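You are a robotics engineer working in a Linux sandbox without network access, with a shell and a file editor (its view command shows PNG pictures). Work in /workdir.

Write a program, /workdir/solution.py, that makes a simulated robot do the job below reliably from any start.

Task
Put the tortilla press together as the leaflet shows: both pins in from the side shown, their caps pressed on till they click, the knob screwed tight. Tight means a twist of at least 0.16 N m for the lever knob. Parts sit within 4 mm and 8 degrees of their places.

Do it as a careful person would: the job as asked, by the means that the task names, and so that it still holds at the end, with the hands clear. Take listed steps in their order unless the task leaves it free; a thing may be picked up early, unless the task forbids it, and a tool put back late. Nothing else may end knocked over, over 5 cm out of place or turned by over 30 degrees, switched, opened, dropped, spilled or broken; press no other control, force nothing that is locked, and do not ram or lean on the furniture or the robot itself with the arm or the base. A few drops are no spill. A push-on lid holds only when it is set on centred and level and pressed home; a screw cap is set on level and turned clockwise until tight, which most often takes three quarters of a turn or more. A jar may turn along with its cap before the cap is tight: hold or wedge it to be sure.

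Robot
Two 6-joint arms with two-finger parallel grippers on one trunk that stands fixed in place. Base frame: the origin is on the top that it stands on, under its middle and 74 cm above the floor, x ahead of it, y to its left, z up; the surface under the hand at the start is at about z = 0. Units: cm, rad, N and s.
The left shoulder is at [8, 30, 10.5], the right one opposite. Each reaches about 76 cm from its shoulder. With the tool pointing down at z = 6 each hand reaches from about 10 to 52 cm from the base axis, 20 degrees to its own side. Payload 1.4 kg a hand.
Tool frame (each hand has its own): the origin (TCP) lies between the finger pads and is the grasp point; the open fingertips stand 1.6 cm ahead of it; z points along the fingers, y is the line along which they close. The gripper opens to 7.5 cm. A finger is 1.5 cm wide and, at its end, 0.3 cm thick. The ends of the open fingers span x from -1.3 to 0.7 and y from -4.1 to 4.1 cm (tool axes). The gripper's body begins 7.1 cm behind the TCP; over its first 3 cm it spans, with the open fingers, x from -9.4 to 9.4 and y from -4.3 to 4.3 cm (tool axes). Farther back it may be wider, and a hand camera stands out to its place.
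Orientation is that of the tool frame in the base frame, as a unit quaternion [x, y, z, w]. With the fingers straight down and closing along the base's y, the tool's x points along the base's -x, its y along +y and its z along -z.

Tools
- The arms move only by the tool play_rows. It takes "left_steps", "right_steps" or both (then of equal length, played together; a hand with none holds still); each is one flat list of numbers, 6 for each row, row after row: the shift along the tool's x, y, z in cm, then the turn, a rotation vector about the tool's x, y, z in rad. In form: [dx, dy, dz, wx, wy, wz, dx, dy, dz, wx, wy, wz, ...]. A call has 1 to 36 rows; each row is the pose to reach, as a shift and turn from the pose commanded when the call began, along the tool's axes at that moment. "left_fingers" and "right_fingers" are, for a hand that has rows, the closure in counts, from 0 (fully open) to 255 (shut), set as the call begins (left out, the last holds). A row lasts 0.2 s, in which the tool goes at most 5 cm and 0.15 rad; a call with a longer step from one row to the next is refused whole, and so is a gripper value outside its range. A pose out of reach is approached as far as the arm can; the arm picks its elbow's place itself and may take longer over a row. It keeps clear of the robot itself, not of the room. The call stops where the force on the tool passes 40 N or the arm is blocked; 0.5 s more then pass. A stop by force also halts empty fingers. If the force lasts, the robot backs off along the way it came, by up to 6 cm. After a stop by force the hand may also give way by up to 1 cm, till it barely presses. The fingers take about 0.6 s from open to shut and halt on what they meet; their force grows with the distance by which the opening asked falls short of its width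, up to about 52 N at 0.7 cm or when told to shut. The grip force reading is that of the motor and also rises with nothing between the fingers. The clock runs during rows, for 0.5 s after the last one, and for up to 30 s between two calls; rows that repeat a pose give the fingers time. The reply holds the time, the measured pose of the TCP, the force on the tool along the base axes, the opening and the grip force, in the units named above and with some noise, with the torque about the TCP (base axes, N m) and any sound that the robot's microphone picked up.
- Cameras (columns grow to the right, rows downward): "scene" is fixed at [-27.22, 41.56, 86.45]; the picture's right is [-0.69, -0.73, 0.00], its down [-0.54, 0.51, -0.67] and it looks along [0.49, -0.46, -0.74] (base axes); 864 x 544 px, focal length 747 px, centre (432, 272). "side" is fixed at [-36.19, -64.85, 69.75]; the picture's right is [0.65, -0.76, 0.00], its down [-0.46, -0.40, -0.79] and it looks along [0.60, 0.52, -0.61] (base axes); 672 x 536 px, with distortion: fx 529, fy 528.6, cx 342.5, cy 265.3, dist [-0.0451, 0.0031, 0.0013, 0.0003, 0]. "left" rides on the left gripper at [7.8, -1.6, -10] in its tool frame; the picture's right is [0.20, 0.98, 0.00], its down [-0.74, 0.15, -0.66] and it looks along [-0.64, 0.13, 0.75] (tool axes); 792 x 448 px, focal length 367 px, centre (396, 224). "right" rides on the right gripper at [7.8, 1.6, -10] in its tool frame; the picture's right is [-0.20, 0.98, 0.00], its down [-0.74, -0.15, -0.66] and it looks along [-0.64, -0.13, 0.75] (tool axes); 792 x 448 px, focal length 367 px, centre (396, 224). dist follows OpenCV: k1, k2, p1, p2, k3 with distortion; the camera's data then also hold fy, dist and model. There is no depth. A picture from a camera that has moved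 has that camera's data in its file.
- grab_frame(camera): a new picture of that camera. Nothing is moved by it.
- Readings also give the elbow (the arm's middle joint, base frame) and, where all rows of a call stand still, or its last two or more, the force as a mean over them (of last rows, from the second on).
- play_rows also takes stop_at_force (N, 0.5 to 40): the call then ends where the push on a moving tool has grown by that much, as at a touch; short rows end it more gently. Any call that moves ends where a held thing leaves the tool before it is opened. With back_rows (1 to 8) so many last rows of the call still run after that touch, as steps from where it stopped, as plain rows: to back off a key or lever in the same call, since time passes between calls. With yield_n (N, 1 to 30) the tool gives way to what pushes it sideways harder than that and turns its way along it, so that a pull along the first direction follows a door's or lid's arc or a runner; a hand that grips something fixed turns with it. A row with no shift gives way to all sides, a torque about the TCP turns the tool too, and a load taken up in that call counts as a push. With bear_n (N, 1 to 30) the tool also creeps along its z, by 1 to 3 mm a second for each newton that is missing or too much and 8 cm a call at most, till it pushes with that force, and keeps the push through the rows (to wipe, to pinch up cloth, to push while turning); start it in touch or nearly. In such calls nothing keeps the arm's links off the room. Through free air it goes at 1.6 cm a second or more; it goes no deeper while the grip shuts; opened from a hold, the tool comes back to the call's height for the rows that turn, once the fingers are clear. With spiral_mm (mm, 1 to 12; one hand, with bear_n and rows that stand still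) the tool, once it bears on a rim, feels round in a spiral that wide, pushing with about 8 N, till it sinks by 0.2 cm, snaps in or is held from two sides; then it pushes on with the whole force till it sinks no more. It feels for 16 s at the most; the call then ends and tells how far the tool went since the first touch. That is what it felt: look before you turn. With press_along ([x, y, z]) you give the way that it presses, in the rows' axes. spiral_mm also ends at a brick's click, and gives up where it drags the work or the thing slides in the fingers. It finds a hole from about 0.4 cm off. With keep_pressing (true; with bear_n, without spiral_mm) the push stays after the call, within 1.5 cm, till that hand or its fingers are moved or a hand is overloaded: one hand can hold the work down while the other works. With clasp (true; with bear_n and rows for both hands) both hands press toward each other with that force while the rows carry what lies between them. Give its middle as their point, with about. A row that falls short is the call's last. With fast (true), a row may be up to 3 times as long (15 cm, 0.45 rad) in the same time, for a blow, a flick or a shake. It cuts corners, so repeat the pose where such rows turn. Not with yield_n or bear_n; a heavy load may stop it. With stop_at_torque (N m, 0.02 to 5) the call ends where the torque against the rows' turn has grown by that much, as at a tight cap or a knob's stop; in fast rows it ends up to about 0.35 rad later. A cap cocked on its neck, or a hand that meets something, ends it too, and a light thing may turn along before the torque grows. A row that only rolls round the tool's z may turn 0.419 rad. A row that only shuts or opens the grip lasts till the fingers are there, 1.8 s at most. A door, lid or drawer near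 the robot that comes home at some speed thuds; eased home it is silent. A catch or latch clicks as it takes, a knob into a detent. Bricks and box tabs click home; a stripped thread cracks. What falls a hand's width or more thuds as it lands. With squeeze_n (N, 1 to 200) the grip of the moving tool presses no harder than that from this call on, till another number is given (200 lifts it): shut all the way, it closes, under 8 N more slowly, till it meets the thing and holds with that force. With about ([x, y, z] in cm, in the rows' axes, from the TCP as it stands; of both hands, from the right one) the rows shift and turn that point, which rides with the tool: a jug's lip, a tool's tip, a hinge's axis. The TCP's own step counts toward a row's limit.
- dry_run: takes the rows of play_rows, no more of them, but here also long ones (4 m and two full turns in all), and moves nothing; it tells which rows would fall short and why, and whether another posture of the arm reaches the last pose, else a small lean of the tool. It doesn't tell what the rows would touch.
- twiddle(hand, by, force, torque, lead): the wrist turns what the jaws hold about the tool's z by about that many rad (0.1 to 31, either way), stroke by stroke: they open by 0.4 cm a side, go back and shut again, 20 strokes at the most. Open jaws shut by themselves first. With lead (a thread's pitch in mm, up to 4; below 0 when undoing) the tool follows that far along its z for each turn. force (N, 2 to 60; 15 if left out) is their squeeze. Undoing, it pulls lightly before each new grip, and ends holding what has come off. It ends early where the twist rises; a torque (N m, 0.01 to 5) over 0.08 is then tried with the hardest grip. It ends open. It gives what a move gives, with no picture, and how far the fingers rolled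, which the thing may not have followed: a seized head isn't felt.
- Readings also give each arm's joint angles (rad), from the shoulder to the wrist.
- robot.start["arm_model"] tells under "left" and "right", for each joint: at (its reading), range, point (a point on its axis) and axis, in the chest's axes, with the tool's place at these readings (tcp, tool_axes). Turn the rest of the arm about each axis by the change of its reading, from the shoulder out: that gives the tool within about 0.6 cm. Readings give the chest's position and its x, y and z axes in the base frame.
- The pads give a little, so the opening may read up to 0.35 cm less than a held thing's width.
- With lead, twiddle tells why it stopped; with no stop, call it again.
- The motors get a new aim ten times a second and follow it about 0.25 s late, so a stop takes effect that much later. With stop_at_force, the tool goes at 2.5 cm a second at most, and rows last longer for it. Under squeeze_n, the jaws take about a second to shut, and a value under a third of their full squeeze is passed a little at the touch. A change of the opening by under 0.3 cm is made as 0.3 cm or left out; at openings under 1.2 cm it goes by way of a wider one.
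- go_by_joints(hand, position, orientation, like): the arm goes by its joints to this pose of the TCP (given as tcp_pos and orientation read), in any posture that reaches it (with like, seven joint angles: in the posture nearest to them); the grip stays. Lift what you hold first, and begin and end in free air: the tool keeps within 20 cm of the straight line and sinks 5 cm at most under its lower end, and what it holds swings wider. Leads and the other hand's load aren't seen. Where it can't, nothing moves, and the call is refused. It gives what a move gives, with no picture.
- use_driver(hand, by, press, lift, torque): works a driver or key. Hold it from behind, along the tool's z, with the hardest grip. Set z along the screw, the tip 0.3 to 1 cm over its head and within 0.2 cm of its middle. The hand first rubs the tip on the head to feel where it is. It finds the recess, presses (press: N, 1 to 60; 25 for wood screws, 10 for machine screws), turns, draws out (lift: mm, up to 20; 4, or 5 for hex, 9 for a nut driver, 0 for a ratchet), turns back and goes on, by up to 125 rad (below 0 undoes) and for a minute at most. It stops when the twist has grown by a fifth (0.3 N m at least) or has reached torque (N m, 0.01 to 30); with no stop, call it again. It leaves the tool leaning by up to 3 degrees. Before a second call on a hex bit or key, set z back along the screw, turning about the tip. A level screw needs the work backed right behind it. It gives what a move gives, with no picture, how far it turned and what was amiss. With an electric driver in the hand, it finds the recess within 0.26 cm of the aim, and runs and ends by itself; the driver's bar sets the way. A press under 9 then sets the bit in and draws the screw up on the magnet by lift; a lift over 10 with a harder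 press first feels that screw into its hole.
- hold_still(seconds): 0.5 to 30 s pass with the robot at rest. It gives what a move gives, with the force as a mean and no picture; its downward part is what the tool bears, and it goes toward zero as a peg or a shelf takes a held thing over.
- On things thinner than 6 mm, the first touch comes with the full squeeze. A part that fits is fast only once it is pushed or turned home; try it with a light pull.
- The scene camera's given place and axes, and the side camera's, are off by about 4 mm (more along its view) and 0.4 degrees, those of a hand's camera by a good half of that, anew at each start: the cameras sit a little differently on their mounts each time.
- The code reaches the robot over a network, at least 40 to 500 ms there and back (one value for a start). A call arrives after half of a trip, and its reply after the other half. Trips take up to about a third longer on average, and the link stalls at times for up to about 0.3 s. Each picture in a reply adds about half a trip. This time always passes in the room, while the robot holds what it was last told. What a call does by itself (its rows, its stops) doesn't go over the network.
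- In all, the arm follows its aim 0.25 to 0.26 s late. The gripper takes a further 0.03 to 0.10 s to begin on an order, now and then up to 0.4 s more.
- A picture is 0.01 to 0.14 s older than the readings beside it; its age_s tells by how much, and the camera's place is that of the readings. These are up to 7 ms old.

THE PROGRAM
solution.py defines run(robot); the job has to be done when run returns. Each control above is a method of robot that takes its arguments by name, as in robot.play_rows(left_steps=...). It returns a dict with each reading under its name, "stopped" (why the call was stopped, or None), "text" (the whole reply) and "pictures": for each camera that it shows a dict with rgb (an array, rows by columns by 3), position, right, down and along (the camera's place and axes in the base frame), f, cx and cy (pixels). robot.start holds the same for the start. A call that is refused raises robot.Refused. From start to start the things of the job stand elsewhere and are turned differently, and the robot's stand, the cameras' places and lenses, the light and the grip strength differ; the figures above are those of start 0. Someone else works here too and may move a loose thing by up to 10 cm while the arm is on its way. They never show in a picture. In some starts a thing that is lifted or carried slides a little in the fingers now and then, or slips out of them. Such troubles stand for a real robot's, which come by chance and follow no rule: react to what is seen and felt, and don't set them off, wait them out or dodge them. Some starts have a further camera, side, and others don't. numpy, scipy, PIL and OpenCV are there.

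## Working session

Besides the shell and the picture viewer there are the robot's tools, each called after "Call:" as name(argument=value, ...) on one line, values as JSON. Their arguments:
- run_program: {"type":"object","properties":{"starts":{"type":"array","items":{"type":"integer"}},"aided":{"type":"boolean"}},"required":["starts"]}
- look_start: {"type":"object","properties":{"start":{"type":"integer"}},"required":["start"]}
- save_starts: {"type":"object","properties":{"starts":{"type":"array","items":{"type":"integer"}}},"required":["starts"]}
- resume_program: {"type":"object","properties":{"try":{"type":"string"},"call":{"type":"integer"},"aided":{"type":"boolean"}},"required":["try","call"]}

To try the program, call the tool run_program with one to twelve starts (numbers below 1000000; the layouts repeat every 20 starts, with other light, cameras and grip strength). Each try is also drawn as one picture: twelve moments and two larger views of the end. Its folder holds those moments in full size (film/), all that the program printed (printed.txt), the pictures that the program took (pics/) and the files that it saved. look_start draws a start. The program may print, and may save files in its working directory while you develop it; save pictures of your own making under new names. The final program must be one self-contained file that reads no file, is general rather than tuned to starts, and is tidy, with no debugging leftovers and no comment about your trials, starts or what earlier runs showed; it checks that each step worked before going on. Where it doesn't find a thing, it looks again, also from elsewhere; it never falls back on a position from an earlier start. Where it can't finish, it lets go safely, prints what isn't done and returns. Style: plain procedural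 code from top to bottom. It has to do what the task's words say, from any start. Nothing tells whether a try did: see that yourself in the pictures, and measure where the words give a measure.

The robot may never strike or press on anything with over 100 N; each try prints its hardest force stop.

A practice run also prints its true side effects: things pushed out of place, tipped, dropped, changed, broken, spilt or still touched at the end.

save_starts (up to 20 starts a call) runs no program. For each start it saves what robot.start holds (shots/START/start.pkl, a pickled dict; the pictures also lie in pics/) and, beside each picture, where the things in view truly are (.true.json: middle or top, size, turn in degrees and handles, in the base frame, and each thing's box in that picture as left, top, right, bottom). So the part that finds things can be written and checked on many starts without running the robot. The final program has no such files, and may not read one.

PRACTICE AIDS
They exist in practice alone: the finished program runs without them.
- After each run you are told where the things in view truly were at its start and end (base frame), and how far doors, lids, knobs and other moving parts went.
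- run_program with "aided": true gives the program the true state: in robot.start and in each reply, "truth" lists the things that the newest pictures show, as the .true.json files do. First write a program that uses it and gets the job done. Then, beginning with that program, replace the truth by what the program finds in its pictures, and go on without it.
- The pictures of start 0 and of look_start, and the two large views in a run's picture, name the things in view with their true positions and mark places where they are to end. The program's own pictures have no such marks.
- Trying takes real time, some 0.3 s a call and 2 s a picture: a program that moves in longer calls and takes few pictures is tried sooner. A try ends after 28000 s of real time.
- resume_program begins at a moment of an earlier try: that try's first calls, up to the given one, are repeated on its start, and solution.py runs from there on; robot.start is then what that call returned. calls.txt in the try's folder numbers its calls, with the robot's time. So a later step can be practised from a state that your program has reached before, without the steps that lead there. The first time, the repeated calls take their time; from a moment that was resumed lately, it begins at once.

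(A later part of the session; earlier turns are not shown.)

```bash
cd /workdir; cat src/d_motion.py
```

```text
# ---------------------------------------------------------------- keeping clear

BERTH = 1.2  # extra room between one arm and the thick parts of the other


def rim_distance(points):
    """How far points are from the nearest tray rim, seen from above."""
    return np.min([np.abs((np.abs(apply(inv(T), points)[..., :2]) - TRAY_HALF).max(-1) + 0.6) - 0.6
                   for T in S['trays'].values()], 0)


def room_distance(points):
    """How far points are from the table, the trays, the trunk, and the room kept free round the trays for what stands there."""
    x, y, z = np.moveaxis(points, -1, 0)
    left, right = [S['trays'][hand][:2, 3] for hand in HANDS]
    beyond = np.maximum(y - left[1], right[1] - y) - TRAY_HALF[1]
    far = max(left[0], right[0]) + TRAY_HALF[0]
    return np.min([z - TRAY_FLOOR, np.maximum(rim_distance(points), z - 1.6),
                   np.maximum(2.5 - beyond, z - 7.5), np.maximum(7 - beyond, z - 12.5),
                   np.maximum((far + 0.5 * z - x) / 1.12, np.abs(y - (left[1] + right[1]) / 2) - 23),
                   np.hypot(x + 0.3 * np.maximum(z - 8, 0), y) - np.where(z < 10, 5.5, 3.5)], 0)


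def things_distance(points, ignore=()):
    d = np.full(len(points), 20.)
    for name in S['things']:
        if name not in ignore:
            local = apply(inv(place(name)), points)
            corners = MODELS[kind(name)]['edges'][:, :3]
            near = (np.maximum(corners.min(0) - local, local - corners.max(0)) < 10).all(1)
            if near.any():
                d[near] = np.minimum(d[near], distance_to(MODELS[kind(name)], local[near]))
    return d


def between(a, b):
    """The least gap between each ball of a and the balls of b."""
    return (norm(a[..., None, :3] - b[..., None, :, :3], axis=-1) - b[..., None, :, 3]).min(-1) - a[..., 3]


def claimed(hand):
    """The balls round an arm where it is and where it is about to go."""
    return body_balls(hand, [true_joints(hand)] + S[hand]['ahead'], gap(hand)).reshape(-1, 4)


def clearance(hand, joints, opening, ignore=()):
    """The room left round an arm for each row of true joint angles. Fingers and load may come 1 cm nearer than the rest."""
    held = held_by(hand)
    balls = body_balls(hand, joints, opening)
    wrist, shoulder = [balls[:, k, :2] - balls[:, -1, :2] for k in (17, -2)]
    room = np.minimum(between(balls[:, HAND_BALLS], balls[:, SHOULDER_BALLS]).min(1), (wrist * unit(shoulder)).sum(1) - 8)
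    allowance = np.zeros(balls.shape[1])
    allowance[FINGER_BALLS], allowance[SHOULDER_BALLS] = 1, 9
    if held and held not in ignore:
        points = MODELS[kind(held)]['edges'][:, :3]
        points = apply(relative(held, hand), points[::len(points) // 40 + 1])
        cargo = apply(chain(hand, joints)[0], points)
        balls = np.hstack([balls, np.pad(cargo, ((0, 0), (0, 0), (0, 1)))])
        allowance = np.r_[allowance, np.ones(len(points))]
    things = things_distance(balls[..., :3].reshape(-1, 3), (held, *ignore)).reshape(balls.shape[:2])
    fixed = np.minimum(room_distance(balls[..., :3]), things) - balls[..., 3] + allowance
    if OTHER[hand] not in ignore:
        other = claimed(OTHER[hand])
        fixed = np.min([fixed, between(balls, other) - BERTH * (balls[..., 3] > 3), between(balls, other[other[:, 3] > 3]) - BERTH], 0)
    return np.minimum(room, fixed.min(1))


def can_be_at(hand, T, opening, ignore=(), margin=0.1, room=0.7):
    """Whether a hand reaches a pose and has room there, once the other arm is out of the way."""
    q, spare = solve_arm(hand, T)
    return spare > margin and clearance(hand, [q], opening, (OTHER[hand], *ignore))[0] > room


# ---------------------------------------------------------------- moving

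STIFFNESS = np.array([8000, 8000, 8000, 1000, 1000, 1000.])  # of the joints, N cm a rad
STICTION = np.array([6, 10, 12, 7, 4, 4]) / 1000             # rad
DOWN = frame(R=np.diag([-1., 1, -1]))


def take_in(reply):
    """Note a reply's readings, and whether a click was heard."""
    S['reply'] = reply
    S['clicked'] |= any(line.startswith('heard') and ('snap' in line or 'click' in line) for line in reply['text'].split('\n'))
    for hand in HANDS:
        note_joints(hand, tool_reading(reply, hand))
    return reply


def lose(name, words):
    """Forget a thing that has fallen, but for the spot where the search for it will begin."""
    T = place(name)
    S['lost'][name] = lying(kind(name), *apply(T, MIDDLE[kind(name)])[:2], heading(T))
    del S['things'][name]
    raise RuntimeError(f'the {kind(name)} {words}')


def check_grips():
    for hand in HANDS:
        name = held_by(hand)
        if name and gap(hand) < 0.5 * WIDTH[kind(name)]:
            lose(name, f'slipped out of the {hand} hand')


def play(paths, **options):
    """Lead one or both hands through lists of poses as they are read. False if that was cut short."""
    n = max(map(len, paths.values()))
    for first in range(0, n, 20):
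        part = {hand: [poses[k * len(poses) // n] for k in range(first, min(n, first + 20))] for hand, poses in paths.items()}
        steps = {hand + '_steps': [float(v) for T in poses for v in diff(np.eye(4), inv(S[hand]['command']) @ T)]
                 for hand, poses in part.items()}
        reply = take_in(S['robot'].play_rows(**steps, **options))
        cut = reply['stopped'] or 'out of reach' in reply['text']
        for hand, poses in part.items():
            S[hand]['command'] = tool_reading(reply, hand) if cut else poses[-1]
        trace('play', part, options, reply)
        if cut:
            take_in(S['robot'].hold_still(seconds=0.5))
        check_grips()
        if cut:
            return False
    return True


def rows(hand, stations, pace=4.):
    """Rows of at most pace cm from the commanded pose through a list of true joint angles."""
    q = solve_arm(hand, S[hand]['command'], S[hand]['q'])[0]
    q, poses = q + joint_errors(hand, q, S['x']), [S[hand]['command']]
    for goal in stations:
        n, longest = 0, 2
        while longest > 1:
            n = max(n + 1, int(n * longest))
            leg = [as_read(hand, step) for step in np.linspace(q, goal, n + 1)[1:]]
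            longest = max(max(norm(d[:3]) / pace, norm(d[3:]) / 0.14) for d in map(diff, poses[-1:] + leg, leg))
        q, poses = goal, poses + leg
    return poses[1:]


def joints_at(hand, T):
    q, margin = solve_arm(hand, T, S[hand]['q'])
    if margin < -0.06:
        raise RuntimeError(f'the {hand} hand cannot reach')
    return q


def straight(hand, T):
    """Joint angles along the straight line from where the tool is to T."""
    here = tool_pose(hand)
    d = diff(here, T)
    n = int(max(norm(d[:3]) / 3, norm(d[3:]) / 0.13)) + 1
    return [joints_at(hand, moved(here, d * (k + 1) / n)) for k in range(n)]


def glide(hand, T, pace=1.5, **options):
    return play({hand: rows(hand, straight(hand, T), pace)}, **options)


def dither(q):
    """A fading tremble about q that frees the joints from their friction."""
    return [q + a * STICTION for a in (1, 1, -0.75, -0.75, 0.5, 0.5, -0.25, -0.25, 0)]


def creep(hand, *stations):
    """Go slowly through joint angles that may lie beyond a touch, trembling at each."""
    return play({hand: rows(hand, [q for station in stations for q in dither(station)], 0.4)})


def settle(hand, T, tolerance=0.1, pace=1.5):
    """Bring the tool to T through free air, and take out what it rests off its command."""
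    for k in range(4):
        stations = straight(hand, T)
        if not play({hand: rows(hand, stations + dither(stations[-1]), pace)}):
            return False
        miss = diff(tool_pose(hand), T)
        trace('settle', hand, miss)
        if norm(miss[:3]) > 2:
            return False
        miss = norm(miss * [1, 1, 1, 5, 5, 5])
        command = S[hand]['command']
        S[hand]['command'] = moved(command, np.clip(miss / 0.2, 0.3, 1) * diff(command, tool_reading(S['reply'], hand)))
        if miss < tolerance:
            break
    return miss < 0.3


def pushing(hand, T, point, force):
    """The joint angles to command so that the springy arm, held up at T, pushes on a point without tilting."""
    q = joints_at(hand, T)
    _, axes, points = chain(hand, q)
    return q + np.cross(axes, point - points) @ force / STIFFNESS


def relax(*hands):
    """Command the hands to where they are, so that they stop pushing."""
    play({hand: rows(hand, [true_joints(hand)], 1.5) for hand in hands})


def fingers(hand, opening):
    return {hand + '_fingers': int(round(255 * (1 - opening / 7.5)))}


def set_fingers(hand, opening, **options):
    play({hand: [S[hand]['command']] * 3}, **fingers(hand, opening), **options)


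def raised(hand, q, z):
    T = chain(hand, q)[0]
    limits = S[hand]['range']
    return np.clip(solve_arm(hand, shift(z=max(0, z - T[2, 3])) @ T, q)[0], np.minimum(q, limits[:, 0] + 0.1),
                   np.maximum(q, limits[:, 1] - 0.1))


def route(hand, goal, opening):
    """Stations in joint angles that lead to goal clear of everything, or None: direct, raised, or found by random trees."""
    start, limits, rng = true_joints(hand), S[hand]['range'], S['rng']
    ends = clearance(hand, [start, goal], opening) - 0.4

    def free(*stations):
        joints = np.vstack([np.linspace(a, b, int(np.abs(b - a).max() / 0.04) + 2) for a, b in zip(stations, stations[1:])])
        needed = np.min([end + 8 * np.abs(joints - q)[:, :5].max(1) for end, q in zip(ends, (start, goal))], 0)
        return (clearance(hand, joints, opening) > np.minimum(needed, 2.5)).all()

    if free(start, goal):
        return [goal]
    for z in (9, 12, 15, 19):
        stations = [raised(hand, start, z), raised(hand, goal, z), goal]
        if free(start, *stations):
            return stations
    trees = [[start]], [[goal]]
    for k in range(300):
        path = trees[k % 2][rng.integers(len(trees[k % 2]))]
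        q = np.clip(path[-1] + rng.normal(0, 0.25, 6) - (0, 0.1, 0, 0, 0, 0), limits[:, 0] + 0.1, limits[:, 1] - 0.1)
        if -1.2 < q[0] < 1.6 and q[2] > 0.8 and 0.6 < q[4] < 2.5 and free(path[-1], q):
            trees[k % 2].append(path + [q])
            meeting = min(trees[1 - k % 2], key=lambda other: norm((other[-1] - q)[:4]))
            if free(q, meeting[-1]):
                stations = (path + [q] + meeting[::-1])[::1 - 2 * (k % 2)]
                for j in range(len(stations) - 2, 0, -1):
                    if free(stations[j - 1], stations[j + 1]):
                        del stations[j]
                return stations[1:]
    return None


def go_to(hand, goal, opening):
    """Take a free way to joint angles. Empty fingers go to an opening: before the way if narrower, after it if wider."""
    before = gap(hand)
    opening = before if opening is None else opening
    stations = clearance(hand, [goal], opening)[0] > 0.4 and route(hand, goal, min(before, opening))
    if not stations:
        return False
    if opening < before - 0.3:
        set_fingers(hand, opening)
    if not play({hand: rows(hand, [q for q in stations for _ in range(2)][:-1], 2 if held_by(hand) else 4.8)}):
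        return False
    reading = tool_reading(S['reply'], hand)
    if norm(diff(S[hand]['command'], reading)[:3]) > 0.5:
        S[hand]['command'] = reading
    if opening > before + 0.3:
        set_fingers(hand, opening)
    return True


def idle(hand):
    return not held_by(hand) and not S[hand]['ahead']


def travel(hand, T, opening=None, ask=True):
    """Go to T by a free way, asking the other hand to make room if need be."""
    goal, margin = solve_arm(hand, T)
    for _ in range(3 * (margin > 0)):
        if go_to(hand, goal, opening):
            return
        if ask and idle(OTHER[hand]):
            park(OTHER[hand])
    raise RuntimeError(f'the {hand} hand found no free way')


def approach(hand, poses, opening=None):
    """Travel to the first pose, where the hand is clear of the work, and keep the room for the others free."""
    withdraw(hand)
    joints = [solve_arm(hand, T)[0] for T in poses]
    if between(body_balls(hand, joints, gap(hand)), claimed(OTHER[hand])).min() < 3 and idle(OTHER[hand]):
        park(OTHER[hand])
    travel(hand, poses[0], opening)
    S[hand]['ahead'] = joints


def withdraw(hand):
    """Go straight back to where the last approach ended."""
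    joints, S[hand]['ahead'] = S[hand]['ahead'], []
    if joints:
        glide(hand, chain(hand, joints[0])[0], 1)


def park(hand):
    """Take a hand out of the other one's way, to hang over its own side."""
    if abs(tool_pose(hand)[1, 3]) < 27 or tool_pose(hand)[2, 3] < 9:
        travel(hand, shift(30, SIDE[hand] * 31, 16) @ DOWN @ turn(y=-15), ask=False)


# ---------------------------------------------------------------- looking

def landmarks(name, T=None, near=None, within=4.):
    """Some points on a thing, where it is or at a pose: all over it, or near a place."""
    points = apply(place(name) if T is None else T, MODELS[kind(name)]['edges'][:, :3])
    if near is not None:
        points = points[norm(points - near, axis=1) < within]
    return points[::len(points) // 16 + 1]


def view_costs(hand, joints, marks, side, distance, opening):
    """How badly each posture serves to see marks ({thing: points}) from a side and a distance, and the room it lacks."""
    points, owners = np.vstack(list(marks.values())), np.repeat(list(marks), [len(p) for p in marks.values()])
    tools, camera = chain(hand, joints)[0], mount(hand)
    eyes, local = (tools @ camera)[:, :3, 3], apply(inv(tools), points)
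    seen = apply(inv(camera), local)
    angles = np.arctan2(seen[..., :2], seen[..., 2:])
    outside = np.maximum(np.abs(angles) - (0.72, 0.45), 0).sum(2)
    lost = hidden(model(*map(hull, finger_pieces(opening))), camera[:3, 3], local.reshape(-1, 3))
    starts, ends = np.repeat(eyes, len(points), 0), np.tile(points, (len(eyes), 1))
    for name in S['things']:
        back = inv(place(name))
        lost |= hidden(MODELS[kind(name)], apply(back, starts), apply(back, ends)) & np.tile(owners != name, len(eyes))
    for *centre, r in body_balls(OTHER[hand], true_joints(OTHER[hand]), gap(OTHER[hand]))[HAND_BALLS]:
        along = np.clip(((centre - starts) * (ends - starts)).sum(1) / ((ends - starts) ** 2).sum(1), 0, 1)
        lost |= norm(starts + along[:, None] * (ends - starts) - centre, axis=1) < 0.9 * r
    lost = lost.reshape(outside.shape) | (outside > 0) | (angles[..., 1] > 0.3)
    sights = eyes - points.mean(0)
    ranges = norm(sights, axis=1) / distance
    lack = np.maximum(np.maximum(3.3 - clearance(hand, joints, opening), (9 if opening > 7 else 6) - tools[:, 2, 3]), 0)
    cost = 2 * np.maximum(ranges, ranges ** -3) + (np.arccos(0.9999 * unit(sights) @ unit(side)) / 0.6) ** 2
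    cost += 5 * (lost + outside).mean(1) + 0.7 * angles[..., 0].mean(1) ** 2 + lack
    return cost + 1.5 * (1 + tools[:, 2, 2]) ** 2 + 0.15 * norm(joints - true_joints(hand), axis=1), lack


def viewpoint(hand, marks, *wishes):
    """True joint angles for a good view, bred from random postures; None if none has room."""
    rng, errors = S['rng'], joint_errors(hand, S[hand]['q'], S['x'])
    low = np.maximum(S[hand]['range'][:, 0] + errors + 0.12, (-1, -9, 0.85, -9, 0.7, -9))
    high = np.minimum(S[hand]['range'][:, 1] + errors - 0.12, (1.45, 9, 9, 9, 2.4, 9))
    out = np.vstack(list(marks.values())).mean(0) - S[hand]['point'][0]
    facing = np.arctan2(out[1], out[0]) * S[hand]['axis'][0][2]
    best = rng.normal((facing, 0.1, 1.8, 1, 1.57, 0), (0.4, 0.4, 0.4, 0.3, 0.3, 1.3), (500, 6))
    for step in (0, 0.2, 0.14, 0.08, 0.04):
        joints = np.repeat(best, 500 // len(best), 0)
        joints = np.clip(joints + rng.normal(0, step, (500, 6)) * (0.6, 0.7, 0.7, 1, 1, 2), low, high)
        cost, lack = view_costs(hand, joints, marks, *wishes)
        best = joints[np.argsort(cost)[:25]]
    k = np.argmin(cost + 99 * (lack > 0.3))
    return joints[k] if lack[k] <= 0.3 else None


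def view(hand, marks, side, distance, opening=1.3):
    """Take a picture of marks with an empty hand's camera."""
    for _ in range(3):
        goal = viewpoint(hand, marks, side, distance, opening)
        if goal is not None and go_to(hand, goal, opening):
            pic = snap(hand)
            if gap(hand) > 7.45:
                observe_fingers(pic)
            return pic
    return None
```

```bash
cd /workdir; cat src/e_handling.py
```

```text
# ---------------------------------------------------------------- searching

USER = dict(base='right', plate='left', lever='right', pin='right', cap='left', knob='right')
VIEW_DISTANCE = dict(base=26, plate=23, lever=24, pin=17, cap=17, knob=18)
HEAP = (0, 1.3, 2.8, 5)  # heights at which a fallen thing is looked for
TUMBLES = dict(lever=[turn(x=a) for a in (0, 35, -35, 90, -90)], pin=[turn(y=a) for a in (0, 20, -20)])


def overview():
    return [snap(camera) for camera in ('scene', 'side') if camera in S['cameras']]


def usual_area(what):
    """The middle and half size of the area where a kind of part is laid out."""
    if what == 'base':
        return np.mean([T[:2, 3] for T in S['trays'].values()], 0) - (3, 0), (18, 11)
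    return S['trays'][USER[what]][:2, 3], TRAY_HALF


def new_fits(pic, name, centre, half, z=0.):
    """Fits of a thing that lies z over the table, but for those that only show another, known thing."""
    what, eye = kind(name), pic['pose'][:3, 3]
    twins = [apply(place(other), MIDDLE[what]) - eye for other in S['things'] if other != name and kind(other) == what]
    fits = [(score, shift(z=z) @ T) for score, T in search(dict(pic, pose=shift(z=-z) @ pic['pose']), what, centre, half)]
    return [(score, T) for score, T in fits
            if all(norm(np.cross(twin, unit(apply(T, MIDDLE[what]) - eye))) > (1.3 if what == 'cap' else 3) for twin in twins)]


def guesses(hand, name, last):
    """Poses to look for a thing at: where it was, what the fixed cameras show, then all over the table."""
    what = kind(name)
    centre, half = usual_area(what)
    if last is not None:
        yield last
    for area in ((centre, half), ((28, usual_area('base')[0][1]), (26, 48))):
        tried = []
        fits = [fit for pic in overview() for fit in new_fits(pic, name, *area)]
        for score, T in sorted(fits, key=lambda fit: -fit[0]):
            if score > 0.33 and len(tried) < 3 and all(norm(diff(T, other) * [1, 1, 1, 5, 5, 5 * (what in ('base', 'plate'))]) > 7 for other in tried):
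                tried.append(T)
                yield T
    spots = list(itertools.product((14, 28, 42), usual_area('base')[0][1] + np.arange(-2.5, 2.6) * 15))
    for x, y in sorted(spots, key=lambda spot: norm(spot - (centre if last is None else last[:2, 3])))[:12]:
        yield lying(what, x, y, 0)


def recognise(pic, name, guess):
    """Take the best fit of a lying thing round a guess, if there is a good one."""
    what, results, before = kind(name), [], (dict(S['things']), S['x'].copy(), S['P'].copy())
    doubts = (1.2, 1.2, 0.06), (0.3, 2 if what in ('pin', 'cap') else 0.3, 7)
    for k, T in enumerate([guess] + [T for _, T in new_fits(pic, name, apply(guess, MIDDLE[what]), (10, 10))[:3]]):
        believe(name, 'table', T, *doubts)
        results.append((match(pic, name, new=True)[0], k, T))
    score, _, T = max(results)
    believe(name, 'table', T, *doubts)
    found = score > GOOD_FIT[what] + 0.07
    if found:
        correct(*match(pic, name)[1])
    else:
        S['things'], S['x'], S['P'] = before
    trace('observe', pic, name, score * found, 'new')
    return found


def fit_in_all(pics, name, T):
    """Pull a pose onto the edges in several pictures. Gives the mean score and the pose."""
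    shape = MODELS[kind(name)]
    for width in (7, 5, 3.5, 2.2, 1.5):
        cov, scores = spread(np.eye(3), 1.5, 15), []
        for pic in pics:
            R, prior = np.kron(np.eye(2), pic['pose'][:3, :3]), inv(pic['pose']) @ T
            fitted, score, H = refine(pic, shape, prior, prior, R.T @ inv(cov) @ R, in_the_way(pic, name), (width,))
            T, cov = pic['pose'] @ fitted, R @ inv(H) @ R.T + spread(np.eye(3), 0.08, 0.3)
            scores.append(score)
    return np.mean(scores), T


def recognise_fallen(pic, name, guess):
    """Fit a thing that may lie askew, or on top of something, in pictures from three sides."""
    hand, what = pic['camera'], kind(name)
    fits = [fit for z in HEAP for fit in new_fits(pic, name, apply(guess, MIDDLE[what]), (10, 10), z)]
    score, guess = max(fits, key=lambda fit: fit[0], default=(0, None))
    if score < 0.33:
        return False
    sides = (0.7, 0.5 * SIDE[hand], 1), (-0.5, SIDE[hand], 0.8)
    pics = list(filter(None, [pic] + [view(hand, {name: landmarks(name, guess)}, side, VIEW_DISTANCE[what], 7.5) for side in sides]))
    fits = [fit_in_all(pics[k:] + pics[:k], name, T @ tumble) for k, pic in enumerate(pics) for z in HEAP
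            for _, T in new_fits(pic, name, apply(guess, MIDDLE[what]), (5, 5), z)[:3] for tumble in TUMBLES.get(what, [np.eye(4)])]
    score, T = max(fits, key=lambda fit: fit[0], default=(0, None))
    trace('note', 'fell', score, *([T[:3, 3], T[2, :3]] if score else []))
    if score > GOOD_FIT[what]:
        believe(name, 'table', T, 0.2, 1.5)
        observe(pics[-1], name)
    return score > GOOD_FIT[what]


def tell_ends(hand, name):
    """Look at an end of a lying cap, and learn from the dark bore or its absence which way round it lies."""
    for end in (-1, 1):
        pic = view(hand, {name: landmarks(name)}, place(name)[:3, :3] @ (end, 0, 0.9), VIEW_DISTANCE['cap'], 7.5)
        if pic and observe(pic, name):
            T = inv(pic['pose']) @ place(name)
            facing, ring = unit(inv(T)[:3, 3])[0], spokes(np.array([1., 0, 0]), 16)
            middle, rim = [colours_at(pic, T, np.vstack([r * ring for r in radii]) + (np.sign(facing) * CAP_HALF, 0, 0))[:, 0]
                           for radii in ((0.08, 0.2), (0.5, 0.6))]
            if abs(facing) > 0.4 and len(middle) + len(rim) > 56:
                trace('note', 'ends', facing, np.median(rim) - np.percentile(middle, 25))
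                if (np.median(rim) - np.percentile(middle, 25) > 0.2) != (facing > 0):
                    believe(name, 'table', level(place(name)) @ turn(z=180), (0.3, 0.3, 0.06), (0.3, 2, 4))
                return True
    return False


def find(hand, name):
    """Look for a lying thing until a hand's camera shows it."""
    what = kind(name)
    last = level(place(name)) if name in S['things'] else S['lost'].get(name)
    for guess in guesses(hand, name, last):
        marks = np.vstack([landmarks(name, guess), apply(guess, MIDDLE[what]) + 4 * spokes(np.array([0, 0, 1.]), 8)])
        pic = view(hand, {name: marks}, (-0.3, 0.35 * SIDE[hand] * (what == 'base'), 1), VIEW_DISTANCE[what], 7.5)
        found = pic and (recognise_fallen if name in S['lost'] else recognise)(pic, name, guess)
        if found and (what != 'cap' or tell_ends(hand, name)):
            return
    raise RuntimeError(f'the {what} was not found')


def look_at_base(hand, side):
    pic = 'base' in S['things'] and view(hand, {'base': landmarks('base')}, side, VIEW_DISTANCE['base'], 7.5)
    return bool(pic) and observe(pic, 'base')


def survey():
    """Find the trays and the large parts, and learn the arms' errors by looking at them from several sides."""
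    if not find_trays(overview()):
        play({hand: rows(hand, [S[hand]['q'] + (0, -0.5, 0, -0.2, 0, 0)]) for hand in HANDS})
        if not find_trays(overview()):
            raise RuntimeError('the trays were not found')
    find('right', 'base')
    for hand, side in (('right', (0.6, -0.5, 1)), ('right', (-0.6, -1, 1)), ('left', (-0.3, 0.35, 1)), ('left', (0.6, 0.6, 1))):
        park(OTHER[hand])
        if not look_at_base(hand, side):
            find(hand, 'base')
    for name in ('plate', 'lever', 'knob'):
        find(USER[name], name)
    pic = snap('scene')
    for name in ('base', 'plate', 'lever'):
        score, update = match(pic, name)
        trace('observe', pic, name, score, False)
        if score:
            correct(*update)
    find_trays(S['album'])


# ---------------------------------------------------------------- picking up and putting down

def gripping(point, yaw=0., roll=0., lean=0., pad=0.):
    """The tool's pose with a spot on its pads at a point: pointing down, then leant forward, rolled and yawed."""
    return shift(*point) @ turn(z=yaw) @ turn(x=roll) @ DOWN @ turn(y=-lean) @ shift(z=-pad)


ROLLS = (0, -12, 12, -24, 24)
GRIPS = dict(
    base=[gripping((x, 0, z - 0.2), yaw, 0, lean, 0.3) for lean in (10, 30, -10) for x, z in (LOW, TALL) for yaw in (0, 180)],
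    plate=[gripping((-0.7, 0, 2.45), yaw, 0, lean, 0.7) for yaw in (0, 180) for lean in (0, 15)],
    lever=[gripping((-11.3, 0, 0), yaw, 0, lean, 0.95) for yaw in (0, 180) for lean in (0, 15)],
    pin=[gripping((-0.1, 0, 0), yaw, 0, lean, 0.95) for yaw in (0, -7, -14, 180) for lean in (15, 7, 0, -7)],
    cap=[gripping((-0.15, 0, 0), yaw, 0, lean, 1) for lean in (25, 15, 5, -5) for yaw in (0, 10)]
    + [gripping((-0.15, 0, 0), 180, 0, lean, 1) for lean in (15, 0)],
    knob=[gripping((0, 0, 2.45), yaw, 0, lean, 0.4) for lean in (10, 0, -10) for yaw in sorted(range(-150, 181, 30), key=abs)])


def wide(what):
    """The opening with which a part is approached."""
    return min(7.5, WIDTH[what] + 2.6)


def resting(name):
    """A lying thing's pose as it is gripped: a long thing's without a roll, the knob's with no heading."""
    T = place(name)
    if name == 'knob':
        return frame(T[:3, 3])
    return T if name in ('base', 'plate') else level(T) @ turn(y=-np.degrees(np.arcsin(T[2, 0])))


def toppled(name):
    """The quarter turns by which the lever lies on its side."""
    return round(place(name)[2, 1] / 1.4) if name == 'lever' else 0


def usable_grips(hand, name, goals, margin):
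    """The grips with which a thing can be taken through all poses of one of the goals."""
    what = kind(name)
    grips = GRIPS[what][:4] if what == 'cap' else GRIPS[what]  # only a leaning hand leaves the other one room to press
    return [G for G in grips if any(all(can_be_at(hand, T @ G, WIDTH[what], THINGS, margin) for T in goal) for goal in goals)]


def first_grip(hand, name, grips, T, margin=0.1):
    """The first of the grips in which a thing can be lifted from a pose."""
    return next((G for G in grips if can_be_at(hand, T @ G, wide(kind(name)), [name], margin)
                 and solve_arm(hand, shift(z=5) @ T @ G)[1] > 0.02), None)


def tight_grips(hand, name):
    """Grips for a thing that lies against something: moved sideways, so that one finger comes down close along it."""
    what = kind(name)
    for G in GRIPS[what]:
        probes = apply(resting(name) @ G, [(0, s * (WIDTH[what] / 2 + 0.7), 1) for s in (1, -1)])
        room = np.minimum(rim_distance(probes), things_distance(probes, [name]))
        G = G @ shift(y=np.sign(room[0] - room[1]) * (1.4 if what in ('pin', 'cap') else 0.95))
        if can_be_at(hand, resting(name) @ G, wide(what), [name], 0.03, -0.3):
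            yield G


def free_spots(name):
    """Poses in which a thing could lie clear of the rims and of the other things, the nearest first."""
    what, here = kind(name), apply(place(name), MIDDLE[kind(name)])
    points = MODELS[what]['edges'][::6, :3]
    for dx, dy in sorted(itertools.product(np.arange(-16, 17, 2), repeat=2), key=norm):
        for a in sorted(range(-180, 180, 15), key=lambda a: abs(wrap(a - dict(pin=90, cap=-90).get(what, 0)))):
            T = lying(what, here[0] + dx, here[1] + dy, a)
            spread_out = apply(T, points)
            if rim_distance(spread_out).min() > 1.2 and room_distance(spread_out + (0, 0, 3)).min() > 1.5 \
                    and things_distance(spread_out, [name]).min() > 2:
                yield T


def grasp(hand, name, G):
    """Shut the fingers on a thing, looking at it on the way down."""
    what = kind(name)
    travel(hand, shift(z=5) @ resting(name) @ G, wide(what))
    for height in (2.2, 0):
        if not observe(snap(hand), name):
            glide(hand, shift(z=5 - 2 * height) @ tool_pose(hand))
            if name not in S['lost']:
                find(hand, name)
            raise RuntimeError(f'the {what} was not where it had been seen')
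        goal = shift(z=height) @ resting(name) @ G
        if not glide(hand, goal, stop_at_force=12) or not height and not settle(hand, goal, 0.13 if what in ('pin', 'cap') else 0.3):
            glide(hand, shift(z=5) @ goal)
            raise RuntimeError(f'the fingers met something at the {what}')
    set_fingers(hand, WIDTH[what] + 0.5)
    set_fingers(hand, 0, squeeze_n=200)
    trace('grasp', hand, name, diff(inv(G), relative(name, hand)))
    if not -0.5 < gap(hand) - WIDTH[what] < 0.3:
        set_fingers(hand, wide(what))
        glide(hand, shift(z=5) @ tool_pose(hand))
        raise RuntimeError(f'the grip on the {what} failed')
    S['lost'].pop(name, None)
    squared = inv(G) @ turn(z=wrap(2 * heading(G)) / 2) @ turn(x=90 * toppled(name))
    believe(name, hand, shift(y=-squared[1, 3]) @ squared, (0.2, 0.03, 0.2), (0.5, 2.5, 0.5))


def let_go(hand, on='table', spare=2.):
    """Stop pushing, open the fingers and lift them off the thing, which then counts as lying on another."""
    name = held_by(hand)
    relax(hand)
    T = relative(name, on)
    if on == 'table':
        T = lying(kind(name), *apply(T, MIDDLE[kind(name)])[:2], heading(T))
    believe(name, on, T, *(((0.7, 0.7, 0.05), (0.3, 0.3, 4)) if on == 'table' else (0.2, 1.5)))
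    set_fingers(hand, min(7.5, WIDTH[kind(name)] + spare))
    S[hand]['ahead'], closing = [], tool_pose(hand)[:3, 1]
    glide(hand, shift(*4 * unit((0, 0, 1) - closing[2] * closing)) @ tool_pose(hand))


def holding(name, pose):
    """The tool's pose that puts the thing it holds at a pose."""
    return pose @ inv(relative(name, parent(name)))


def set_down(hand, pose):
    name = held_by(hand)
    travel(hand, holding(name, shift(z=3) @ pose))
    settle(hand, holding(name, shift(z=1) @ pose), 0.3)
    glide(hand, holding(name, shift(z=-0.4) @ pose), 0.5)
    let_go(hand)


def lay_down(hand):
    """Put what a hand holds on a free spot on its own side."""
    name = held_by(hand)
    if name:
        park(hand)
        for T in free_spots(name):
            if all(can_be_at(hand, holding(name, shift(z=z) @ T), gap(hand) + 2, [name]) for z in (0, 4)):
                return set_down(hand, T)
        raise RuntimeError(f'there is no free spot for the {kind(name)}')


def better_spot(hand, name, useful):
    """A grip that a thing allows where it lies, and a pose to let it go in, so that a useful grip can be had."""
    possible = [G for G in GRIPS[kind(name)] if first_grip(hand, name, [G], resting(name)) is not None] or list(tight_grips(hand, name))
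    tipping = shift(z=1.5 * abs(toppled(name))) @ turn(x=-45 * toppled(name))
    for T in free_spots(name) if possible else ():
        if first_grip(hand, name, useful, T, 0.25) is not None:
            G = first_grip(hand, name, possible, T @ tipping)
            if G is not None:
                return G, T @ tipping @ turn(x=90 * toppled(name))
    raise RuntimeError(f'the {kind(name)} cannot be gripped where it lies')


def pick_up(name, goals):
    """Lift a thing in a grip that suits one of the goals; where none can be had, lay it down better first."""
    hand = USER[kind(name)]
    if parent(name) == hand:
        if any(all(solve_arm(hand, holding(name, T))[1] > 0.03 for T in goal) for goal in goals):
            return
        lay_down(hand)
    park(OTHER[hand])
    if name not in S['things'] or name in S['lost']:
        find(hand, name)
    useful = usable_grips(hand, name, goals, 0.1) or usable_grips(hand, name, goals, 0.03)
    if not useful:
        raise RuntimeError(f'the place for the {kind(name)} is out of reach')
    for _ in range(3):
        G, spot = first_grip(hand, name, useful, resting(name)), None
        if G is None or toppled(name):
            G, spot = better_spot(hand, name, useful)
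        grasp(hand, name, G)
        glide(hand, shift(z=4.5) @ tool_pose(hand), 1)
        observe(snap(hand), name)
        if spot is None:
            return
        set_down(hand, spot)
    raise RuntimeError(f'the {kind(name)} could not be turned to a good grip')
```

```bash
cd /workdir; sed -n 1,300p src/f_steps.py
```

```text
# ---------------------------------------------------------------- the base

WORK_X = 27.5


def base_way(sense):
    """Poses through which the base slides, turning one way or the other, to where both hands can work on it."""
    T, middle = place('base'), usual_area('base')[0][1]
    free = (S['trays']['left'][1, 3] - S['trays']['right'][1, 3]) / 2 - TRAY_HALF[1] - 2
    start, way = np.array([T[0, 3], T[1, 3], sense * (sense * heading(T) % 360)]), []
    for t in np.linspace(0, 1, 25):
        x, y, a = start + (np.array([WORK_X, 0, 0]) - start) * [min(1, 2 * t), t, t]
        spare = np.clip(free - max(8.25, 12 * abs(np.sin(np.radians(a))) + 2.6 * abs(np.cos(np.radians(a)))), 0, 5)
        way.append(shift(x, y + min(1, 4 * t) * (np.clip(y, middle - spare, middle + spare) - y)) @ turn(z=a))
    return way


def set_out_base(limits=(3, 8.5, 6.5, 8)):
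    """Slide the base by a hinge to between the hands, until the tall hinge is the far one, as in the leaflet."""
    for _ in range(4):
        x, y, _ = place('base')[:3, 3]
        if (np.abs([x - WORK_X, y, y - usual_area('base')[0][1], heading(place('base'))]) < limits).all():
            return
        for hand in HANDS:
            lay_down(hand)
        plans = []
        for sense, hand, (k, G) in itertools.product((1, -1), HANDS, enumerate(GRIPS['base'])):
            way, turning = base_way(sense), sense * heading(place('base')) % 360
            if turning < 220 and all(can_be_at(hand, shift(z=z) @ way[0] @ G, 7.5, ('base', 'plate', 'lever')) for z in (0, 5)):
                way = list(itertools.takewhile(lambda T: all(can_be_at(hand, shift(z=z) @ T @ G, 7.5, THINGS) for z in (0, 4)), way))
                plans.append(((25 - len(way)) * 10 + turning / 10 + k, sense, hand, k, way))
        if not plans or len(min(plans)[4]) < 4:
            raise RuntimeError('the base is out of reach')
        _, _, hand, k, way = min(plans)
        G = GRIPS['base'][k]
        park(OTHER[hand])
        grasp(hand, 'base', G)
        stations = [solve_arm(hand, T @ G)[0] for T in way[1:]]
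        if play({hand: rows(hand, stations + stations[-1:], 1)}):
            beyond, margin = solve_arm(hand, moved(way[-1] @ G, diff(tool_pose(hand), way[-1] @ G) * (0.8, 0.8, 0, 0, 0, 0.8)))
            if margin > 0 and norm(beyond - stations[-1]) < 0.4:
                play({hand: rows(hand, [beyond, beyond], 1)})
        let_go(hand, spare=3)
        if not look_at_base(hand, (-0.2, 0.4 * SIDE[hand], 1)):
            find(hand, 'base')
    raise RuntimeError('the base did not come to its place')


# ---------------------------------------------------------------- the plate and the lever

SEAT = dict(plate=shift(-0.01, 0, 2.3), lever=shift(TALL[0], 0, TALL[1]) @ turn(y=-0.5))
CLEAR = dict(plate=6.5, lever=4.5)  # how high over its seat a part is brought in
KNUCKLE = dict(plate=(-10.2, 0, 1.05), lever=(0, 0, 0))
HINGE = {'plate': LOW, 'pin 1': LOW, 'cap 1': LOW, 'lever': TALL, 'pin 2': TALL, 'cap 2': TALL}


def on_axis(name, y=0.):
    """A point on the axis of a part's hinge, in the base's axes."""
    return np.array([HINGE[name][0], y, HINGE[name][1]])


def knuckle_miss(name):
    return apply(relative(name, 'base'), KNUCKLE[name]) - on_axis(name)


def watch(hand, names, near=None, side=None, distance=15):
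    """Observe things with a hand's camera; given a spot and a side in the base's axes, go and look from there."""
    if near is None:
        pic = snap(hand)
    else:
        marks = {name: landmarks(name, None, apply(place('base'), near), 8 if kind(name) == 'pin' else 4.5) for name in names}
        pic = view(hand, marks, place('base')[:3, :3] @ side, distance)
    return bool(pic) and all([observe(pic, name) for name in names])


def inspect(hand, names, near, sides, views=2):
    """Watch things from one side after the other, till enough views have shown them all."""
    good, k = 0, ARM_SLOT[OTHER[hand]] + PLAY
    S['P'][k, k] += 2 * ARM_SIGMA[PLAY] ** 2  # these views are to count more than the other hand's own
    for side in sides:
        good += watch(hand, names, near, side)
        if good == views:
            break
    if not good:
        raise RuntimeError(f'the {kind(names[-1])} and the base were not seen together')


def check_base(hand, T):
    """See from above a pose beside the base that the base is still there."""
    travel(hand, chain(hand, raised(hand, solve_arm(hand, T)[0], 10.5))[0])
    if not watch(hand, ['base']) and not look_at_base(OTHER[hand], (0, -0.6 * SIDE[hand], 1)):
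        raise RuntimeError('the base had moved')


def lower_knuckle(hand, name):
    """Lower a held part till its knuckle lies between the lugs and against the wall behind them."""
    helper, outward = OTHER[hand], np.sign(HINGE[name][0])

    def aim(x, y, z):
        return holding(name, place('base') @ shift(x * outward, y, z) @ SEAT[name])

    approach(hand, [aim(-0.4, 0, CLEAR[name]), aim(0, 0, 0)])
    watch(hand, [name])
    inspect(helper, ['base', name], on_axis(name) + (0, 0, 3), [(0.3 * outward, SIDE[helper], 1), (0, 0, 1)], 1)
    settle(hand, aim(-0.4, 0, 3), 0.2)
    inspect(helper, ['base', name], on_axis(name) + (0, 0, 1.5), [(outward, 0, 0.9), (0, 0.5 * SIDE[helper], 1)], 1)
    drift = 0
    for y in (0, 0, 0.12, -0.12, 0.24, -0.24):
        y -= drift
        settle(hand, aim(-0.4, y, 2.6), 0.08)
        creep(hand, *[joints_at(hand, aim(-0.4, y, z)) for z in (2.3, 1.9, 1.3)])
        drift = np.clip(knuckle_miss(name)[1] - y, -0.15, 0.15)
        trace('note', 'knuckle', y, knuckle_miss(name))
        watch(hand, [name])
        watch(helper, ['base', name])
        trace('note', 'knuckle', y, knuckle_miss(name))
        if knuckle_miss(name)[2] < 1.6:
            break
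    else:
        raise RuntimeError(f'the {name} did not go between the lugs')
    creep(hand, *[joints_at(hand, aim(x, y, z)) for x, z in ((-0.3, 0.15), (0.6, 0.05), (0.6, -0.3))])
    doubt('base', (0.1, 0.1, 0), (0, 0, 0.5))


def knuckle_seated(name):
    """Whether a part that was let go lies on its seat. If it isn't seen there, it is looked for close by."""
    helper, outward = OTHER[USER[name]], np.sign(HINGE[name][0])
    for doubts in (((0.25, 0.2, 0.1), (0.4, 0.5, 1.2)), (0.8, 4)):
        believe(name, 'base', SEAT[name], *doubts)
        if any(watch(helper, ['base', name], on_axis(name), (x, 0.7 * SIDE[helper], 1)) for x in (0.2 * outward, -0.5)):
            trace('note', 'seated', knuckle_miss(name))
            return knuckle_miss(name)[0] * outward > -0.2 and knuckle_miss(name)[2] < 0.5
    lose(name, 'is not on the base')


def fit_hinged(name):
    if parent(name) == 'base' and knuckle_seated(name):
        return
    pick_up(name, [[place('base') @ shift(z=z) @ SEAT[name] for z in (0, CLEAR[name])]])
    lower_knuckle(USER[name], name)
    let_go(USER[name], 'base')
    if not knuckle_seated(name):
        raise RuntimeError(f'the {name} is not in line with its hinge')


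# ---------------------------------------------------------------- the pins

PIN_HOME = PIN_TIP - HEAD  # how far a pin's tip is past the first lug's face when its head touches that
FEELING = np.array([(0, 0)] + [(r * np.cos(a), r * np.sin(a)) for r, n in ((1, 6), (2, 10))
                               for a in np.arange(n) * 2 * np.pi / n + np.pi / 2])


def pin_seat(name, depth=PIN_HOME, off=(0, 0)):
    """A pin's pose on the base with its tip so deep in the hinge."""
    return shift(*on_axis(name, depth - LUG_OUT - PIN_TIP) + (off[0], 0, off[1])) @ turn(z=90)


def pin_tip(name):
    """Where a pin's tip is from the mouth of its bore, in the base's axes."""
    return apply(relative(name, 'base'), (PIN_TIP, 0, 0)) - on_axis(name, -LUG_OUT)


def rolled(seats):
    return [[place('base') @ T @ turn(x=roll) for T in seats] for roll in ROLLS]


def best_roll(name, seats):
    """The turn of a held round part about its axis that leaves the arm's joints most room at some seats."""
    room = [min(0.45, *(solve_arm(parent(name), holding(name, T))[1] for T in poses)) for poses in rolled(seats)]
    return turn(x=ROLLS[np.argmax(np.array(room) - np.abs(ROLLS) / 200)])


def ease_grip(name):
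    """Let a pin that binds line itself up in its bore, and grip it anew. Gives how far it is off the axis."""
    relax('right')
    set_fingers('right', WIDTH['pin'] + 0.6)
    set_fingers('right', 0)
    head = relative(name, 'base')
    straightened = frame(head[:3, 3], rotm(np.cross(head[:3, 0], (0, 1, 0)) * (1, 0, 0)) @ head[:3, :3])
    believe(name, 'right', inv(tool_pose('right')) @ place('base') @ straightened, (0.1, 0.03, 0.1), (0.5, 1, 0.5))
    return pin_tip(name)[::2]


def fit_pin(name):
    """Line a pin up with its bore, feel for the mouth, and slide the pin as far in as the fingers allow."""
    seats = [pin_seat(name, -2), pin_seat(name, 5.5)]
    if parent(name) == 'base':
        return
    pick_up(name, rolled(seats))
    roll = best_roll(name, seats)

    def aim(depth, off=(0, 0)):
        return holding(name, place('base') @ pin_seat(name, depth, off) @ roll)

    check_base('right', aim(-2))
    approach('right', [aim(-2), aim(5.5), aim(5.5, (0, 4))])
    watch('right', ['base'])
    settle('right', aim(-1), 0.2)
    inward = -np.sign(HINGE[name][0])
    inspect('left', ['base', name], on_axis(name, -LUG_OUT), [(inward, 0.2, 0.7), (0, 0.5, 1), (-inward, 0.5, 1)])
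    for off in 0.14 * FEELING:
        settle('right', aim(-0.4, off), 0.08)
        creep('right', *[joints_at('right', aim(depth, off)) for depth in (0.15, 0.9)])
        trace('note', 'feel', np.array(off), pin_tip(name))
        if pin_tip(name)[1] > 0.5 and watch('left', ['base']) and pin_tip(name)[1] > 0.5:
            break
    else:
        raise RuntimeError('the pin did not find its bore')
    off, wiggles = pin_tip(name)[::2], 0
    while pin_tip(name)[1] < 4.85:
        depth = pin_tip(name)[1]
        T = aim(min(depth + 1.4, 5.6), off + 0.25 * FEELING[wiggles])
        creep('right', joints_at('right', T))
        seen = watch('left', ['base'])
        trace('note', 'push', wiggles, pin_tip(name), np.degrees(diff(aim(0), tool_pose('right'))[3:]))
        wiggles = wiggles + 1 if pin_tip(name)[1] < depth + 0.4 else 0
        if wiggles > 8 or not seen:
            raise RuntimeError('the pin stuck in its hinge')
        if wiggles == 1 and depth > 2:
            off = ease_grip(name)
    let_go('right', 'base', 1.4)
    believe(name, 'base', pin_seat(name, pin_tip(name)[1]), (0.3, 0.03, 0.03), 0.3)


BACKING = [shift(-HEAD - 0.15) @ turn(y=-tilt) @ gripping((0, 0, 0), yaw, pad=1.6)
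           for tilt in (50, 40) for yaw in (-90, 90, -70, 70, -110, 110)]


def push_pin_home(name):
    """Push on a pin's head with the tips of the shut right fingers, and stay there."""
    def room(B):
        poses = [place('base') @ pin_seat(name, depth) @ B for depth in (3, PIN_HOME)]
        to_left = between(body_balls('right', solve_arm('right', poses[1])[0], 0), claimed('left')).min()
        return min(to_left, 4) * all(can_be_at('right', T, 0, THINGS, 0.25) for T in poses)

    def aim(depth):
        return place('base') @ pin_seat(name, depth) @ backing

    backing, depth = max(BACKING, key=room), pin_tip(name)[1]
    if room(backing) < 2:
        raise RuntimeError("the pin's head is out of reach")
    approach('right', [shift(z=1.5) @ aim(depth - 2), aim(PIN_HOME)], 0)
    settle('right', aim(depth - 0.6), 0.2)
    creep('right', pushing('right', aim(PIN_HOME), aim(PIN_HOME)[:3, 3], 1.5 * place('base')[:3, 1]))
    short = diff(tool_pose('right'), aim(PIN_HOME))[:3] @ place('base')[:3, 1]
    trace('note', 'home', diff(aim(PIN_HOME), tool_pose('right')))
    believe(name, 'base', pin_seat(name, PIN_HOME - max(0, short)), (0.2, 0.03, 0.03), 0.3)
    if short > 0.7:
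        raise RuntimeError('the pin did not go home')


# ---------------------------------------------------------------- the caps

CAP_HOME = PIN_HOME - 2 * LUG_OUT


def cap_seat(name, depth, off=(0, 0)):
    """A cap's pose on the base with the pin's tip so deep in it."""
    return shift(*on_axis(name, PIN_HOME - LUG_OUT + CAP_HALF - depth) + (off[0], 0, off[1])) @ turn(z=-90)


def cap_mouth(name):
    """Where a cap's mouth is from its pin's tip: sideways, how deep on it, and upward."""
    return (apply(relative(name, 'base'), (CAP_HALF, 0, 0)) - on_axis(name, PIN_HOME - LUG_OUT)) * (1, -1, 1)


def slide_cap_on(name, aim):
    """Feel for the pin's tip with a cap's bore; a cap that hangs back or skids has missed it. Gives the offset that worked."""
    for off in 0.16 * FEELING + (0, 0.08):
        settle('left', aim(-0.4, off), 0.08)
        for depths in ((0.15, 0.55), (0.95,), (1.5,)):
            creep('left', *[joints_at('left', aim(depth, off)) for depth in depths])
            mouth = cap_mouth(name)
            trace('note', 'cap', off, depths[-1], mouth)
            if mouth[1] < depths[-1] - 0.7 or norm(mouth[::2] - off) > 0.4:
                break
        else:
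            return off
        glide('left', aim(-0.7, mouth[::2]), 0.5)
        if not watch('left', ['base', name]):
            break
    raise RuntimeError('the cap did not find its pin')


def press_cap(name, aim, off):
    """Press a cap and its pin together between the hands, in ever harder pushes, till the cap clicks."""
    def press(depth, forces):
        along, point = place('base')[:3, 1], place(name)[:3, 3]
        return play({hand: [as_read(hand, pushing(hand, T, point, -SIDE[hand] * force * along)) for force in forces]
                     for hand, T in (('left', aim(min(depth, CAP_HOME), off)), ('right', backing))})

    backing = tool_pose('right')
    pressing = press(cap_mouth(name)[1], (2, 3, 4, 5, 6))
    for peak in range(9, 25, 3):
        if pressing and not S['clicked'] and norm(diff(backing, tool_pose('right'))[:3]) < 1:
            rising = np.linspace(6, peak, 6)
            pressing = press(cap_mouth(name)[1], [*rising, peak, *rising[::-1]])
            trace('note', 'press', peak, cap_mouth(name), diff(backing, tool_pose('right'))[:3])
    if pressing:
        press(CAP_HOME if S['clicked'] else 0.8, (4, 2, 0))
```

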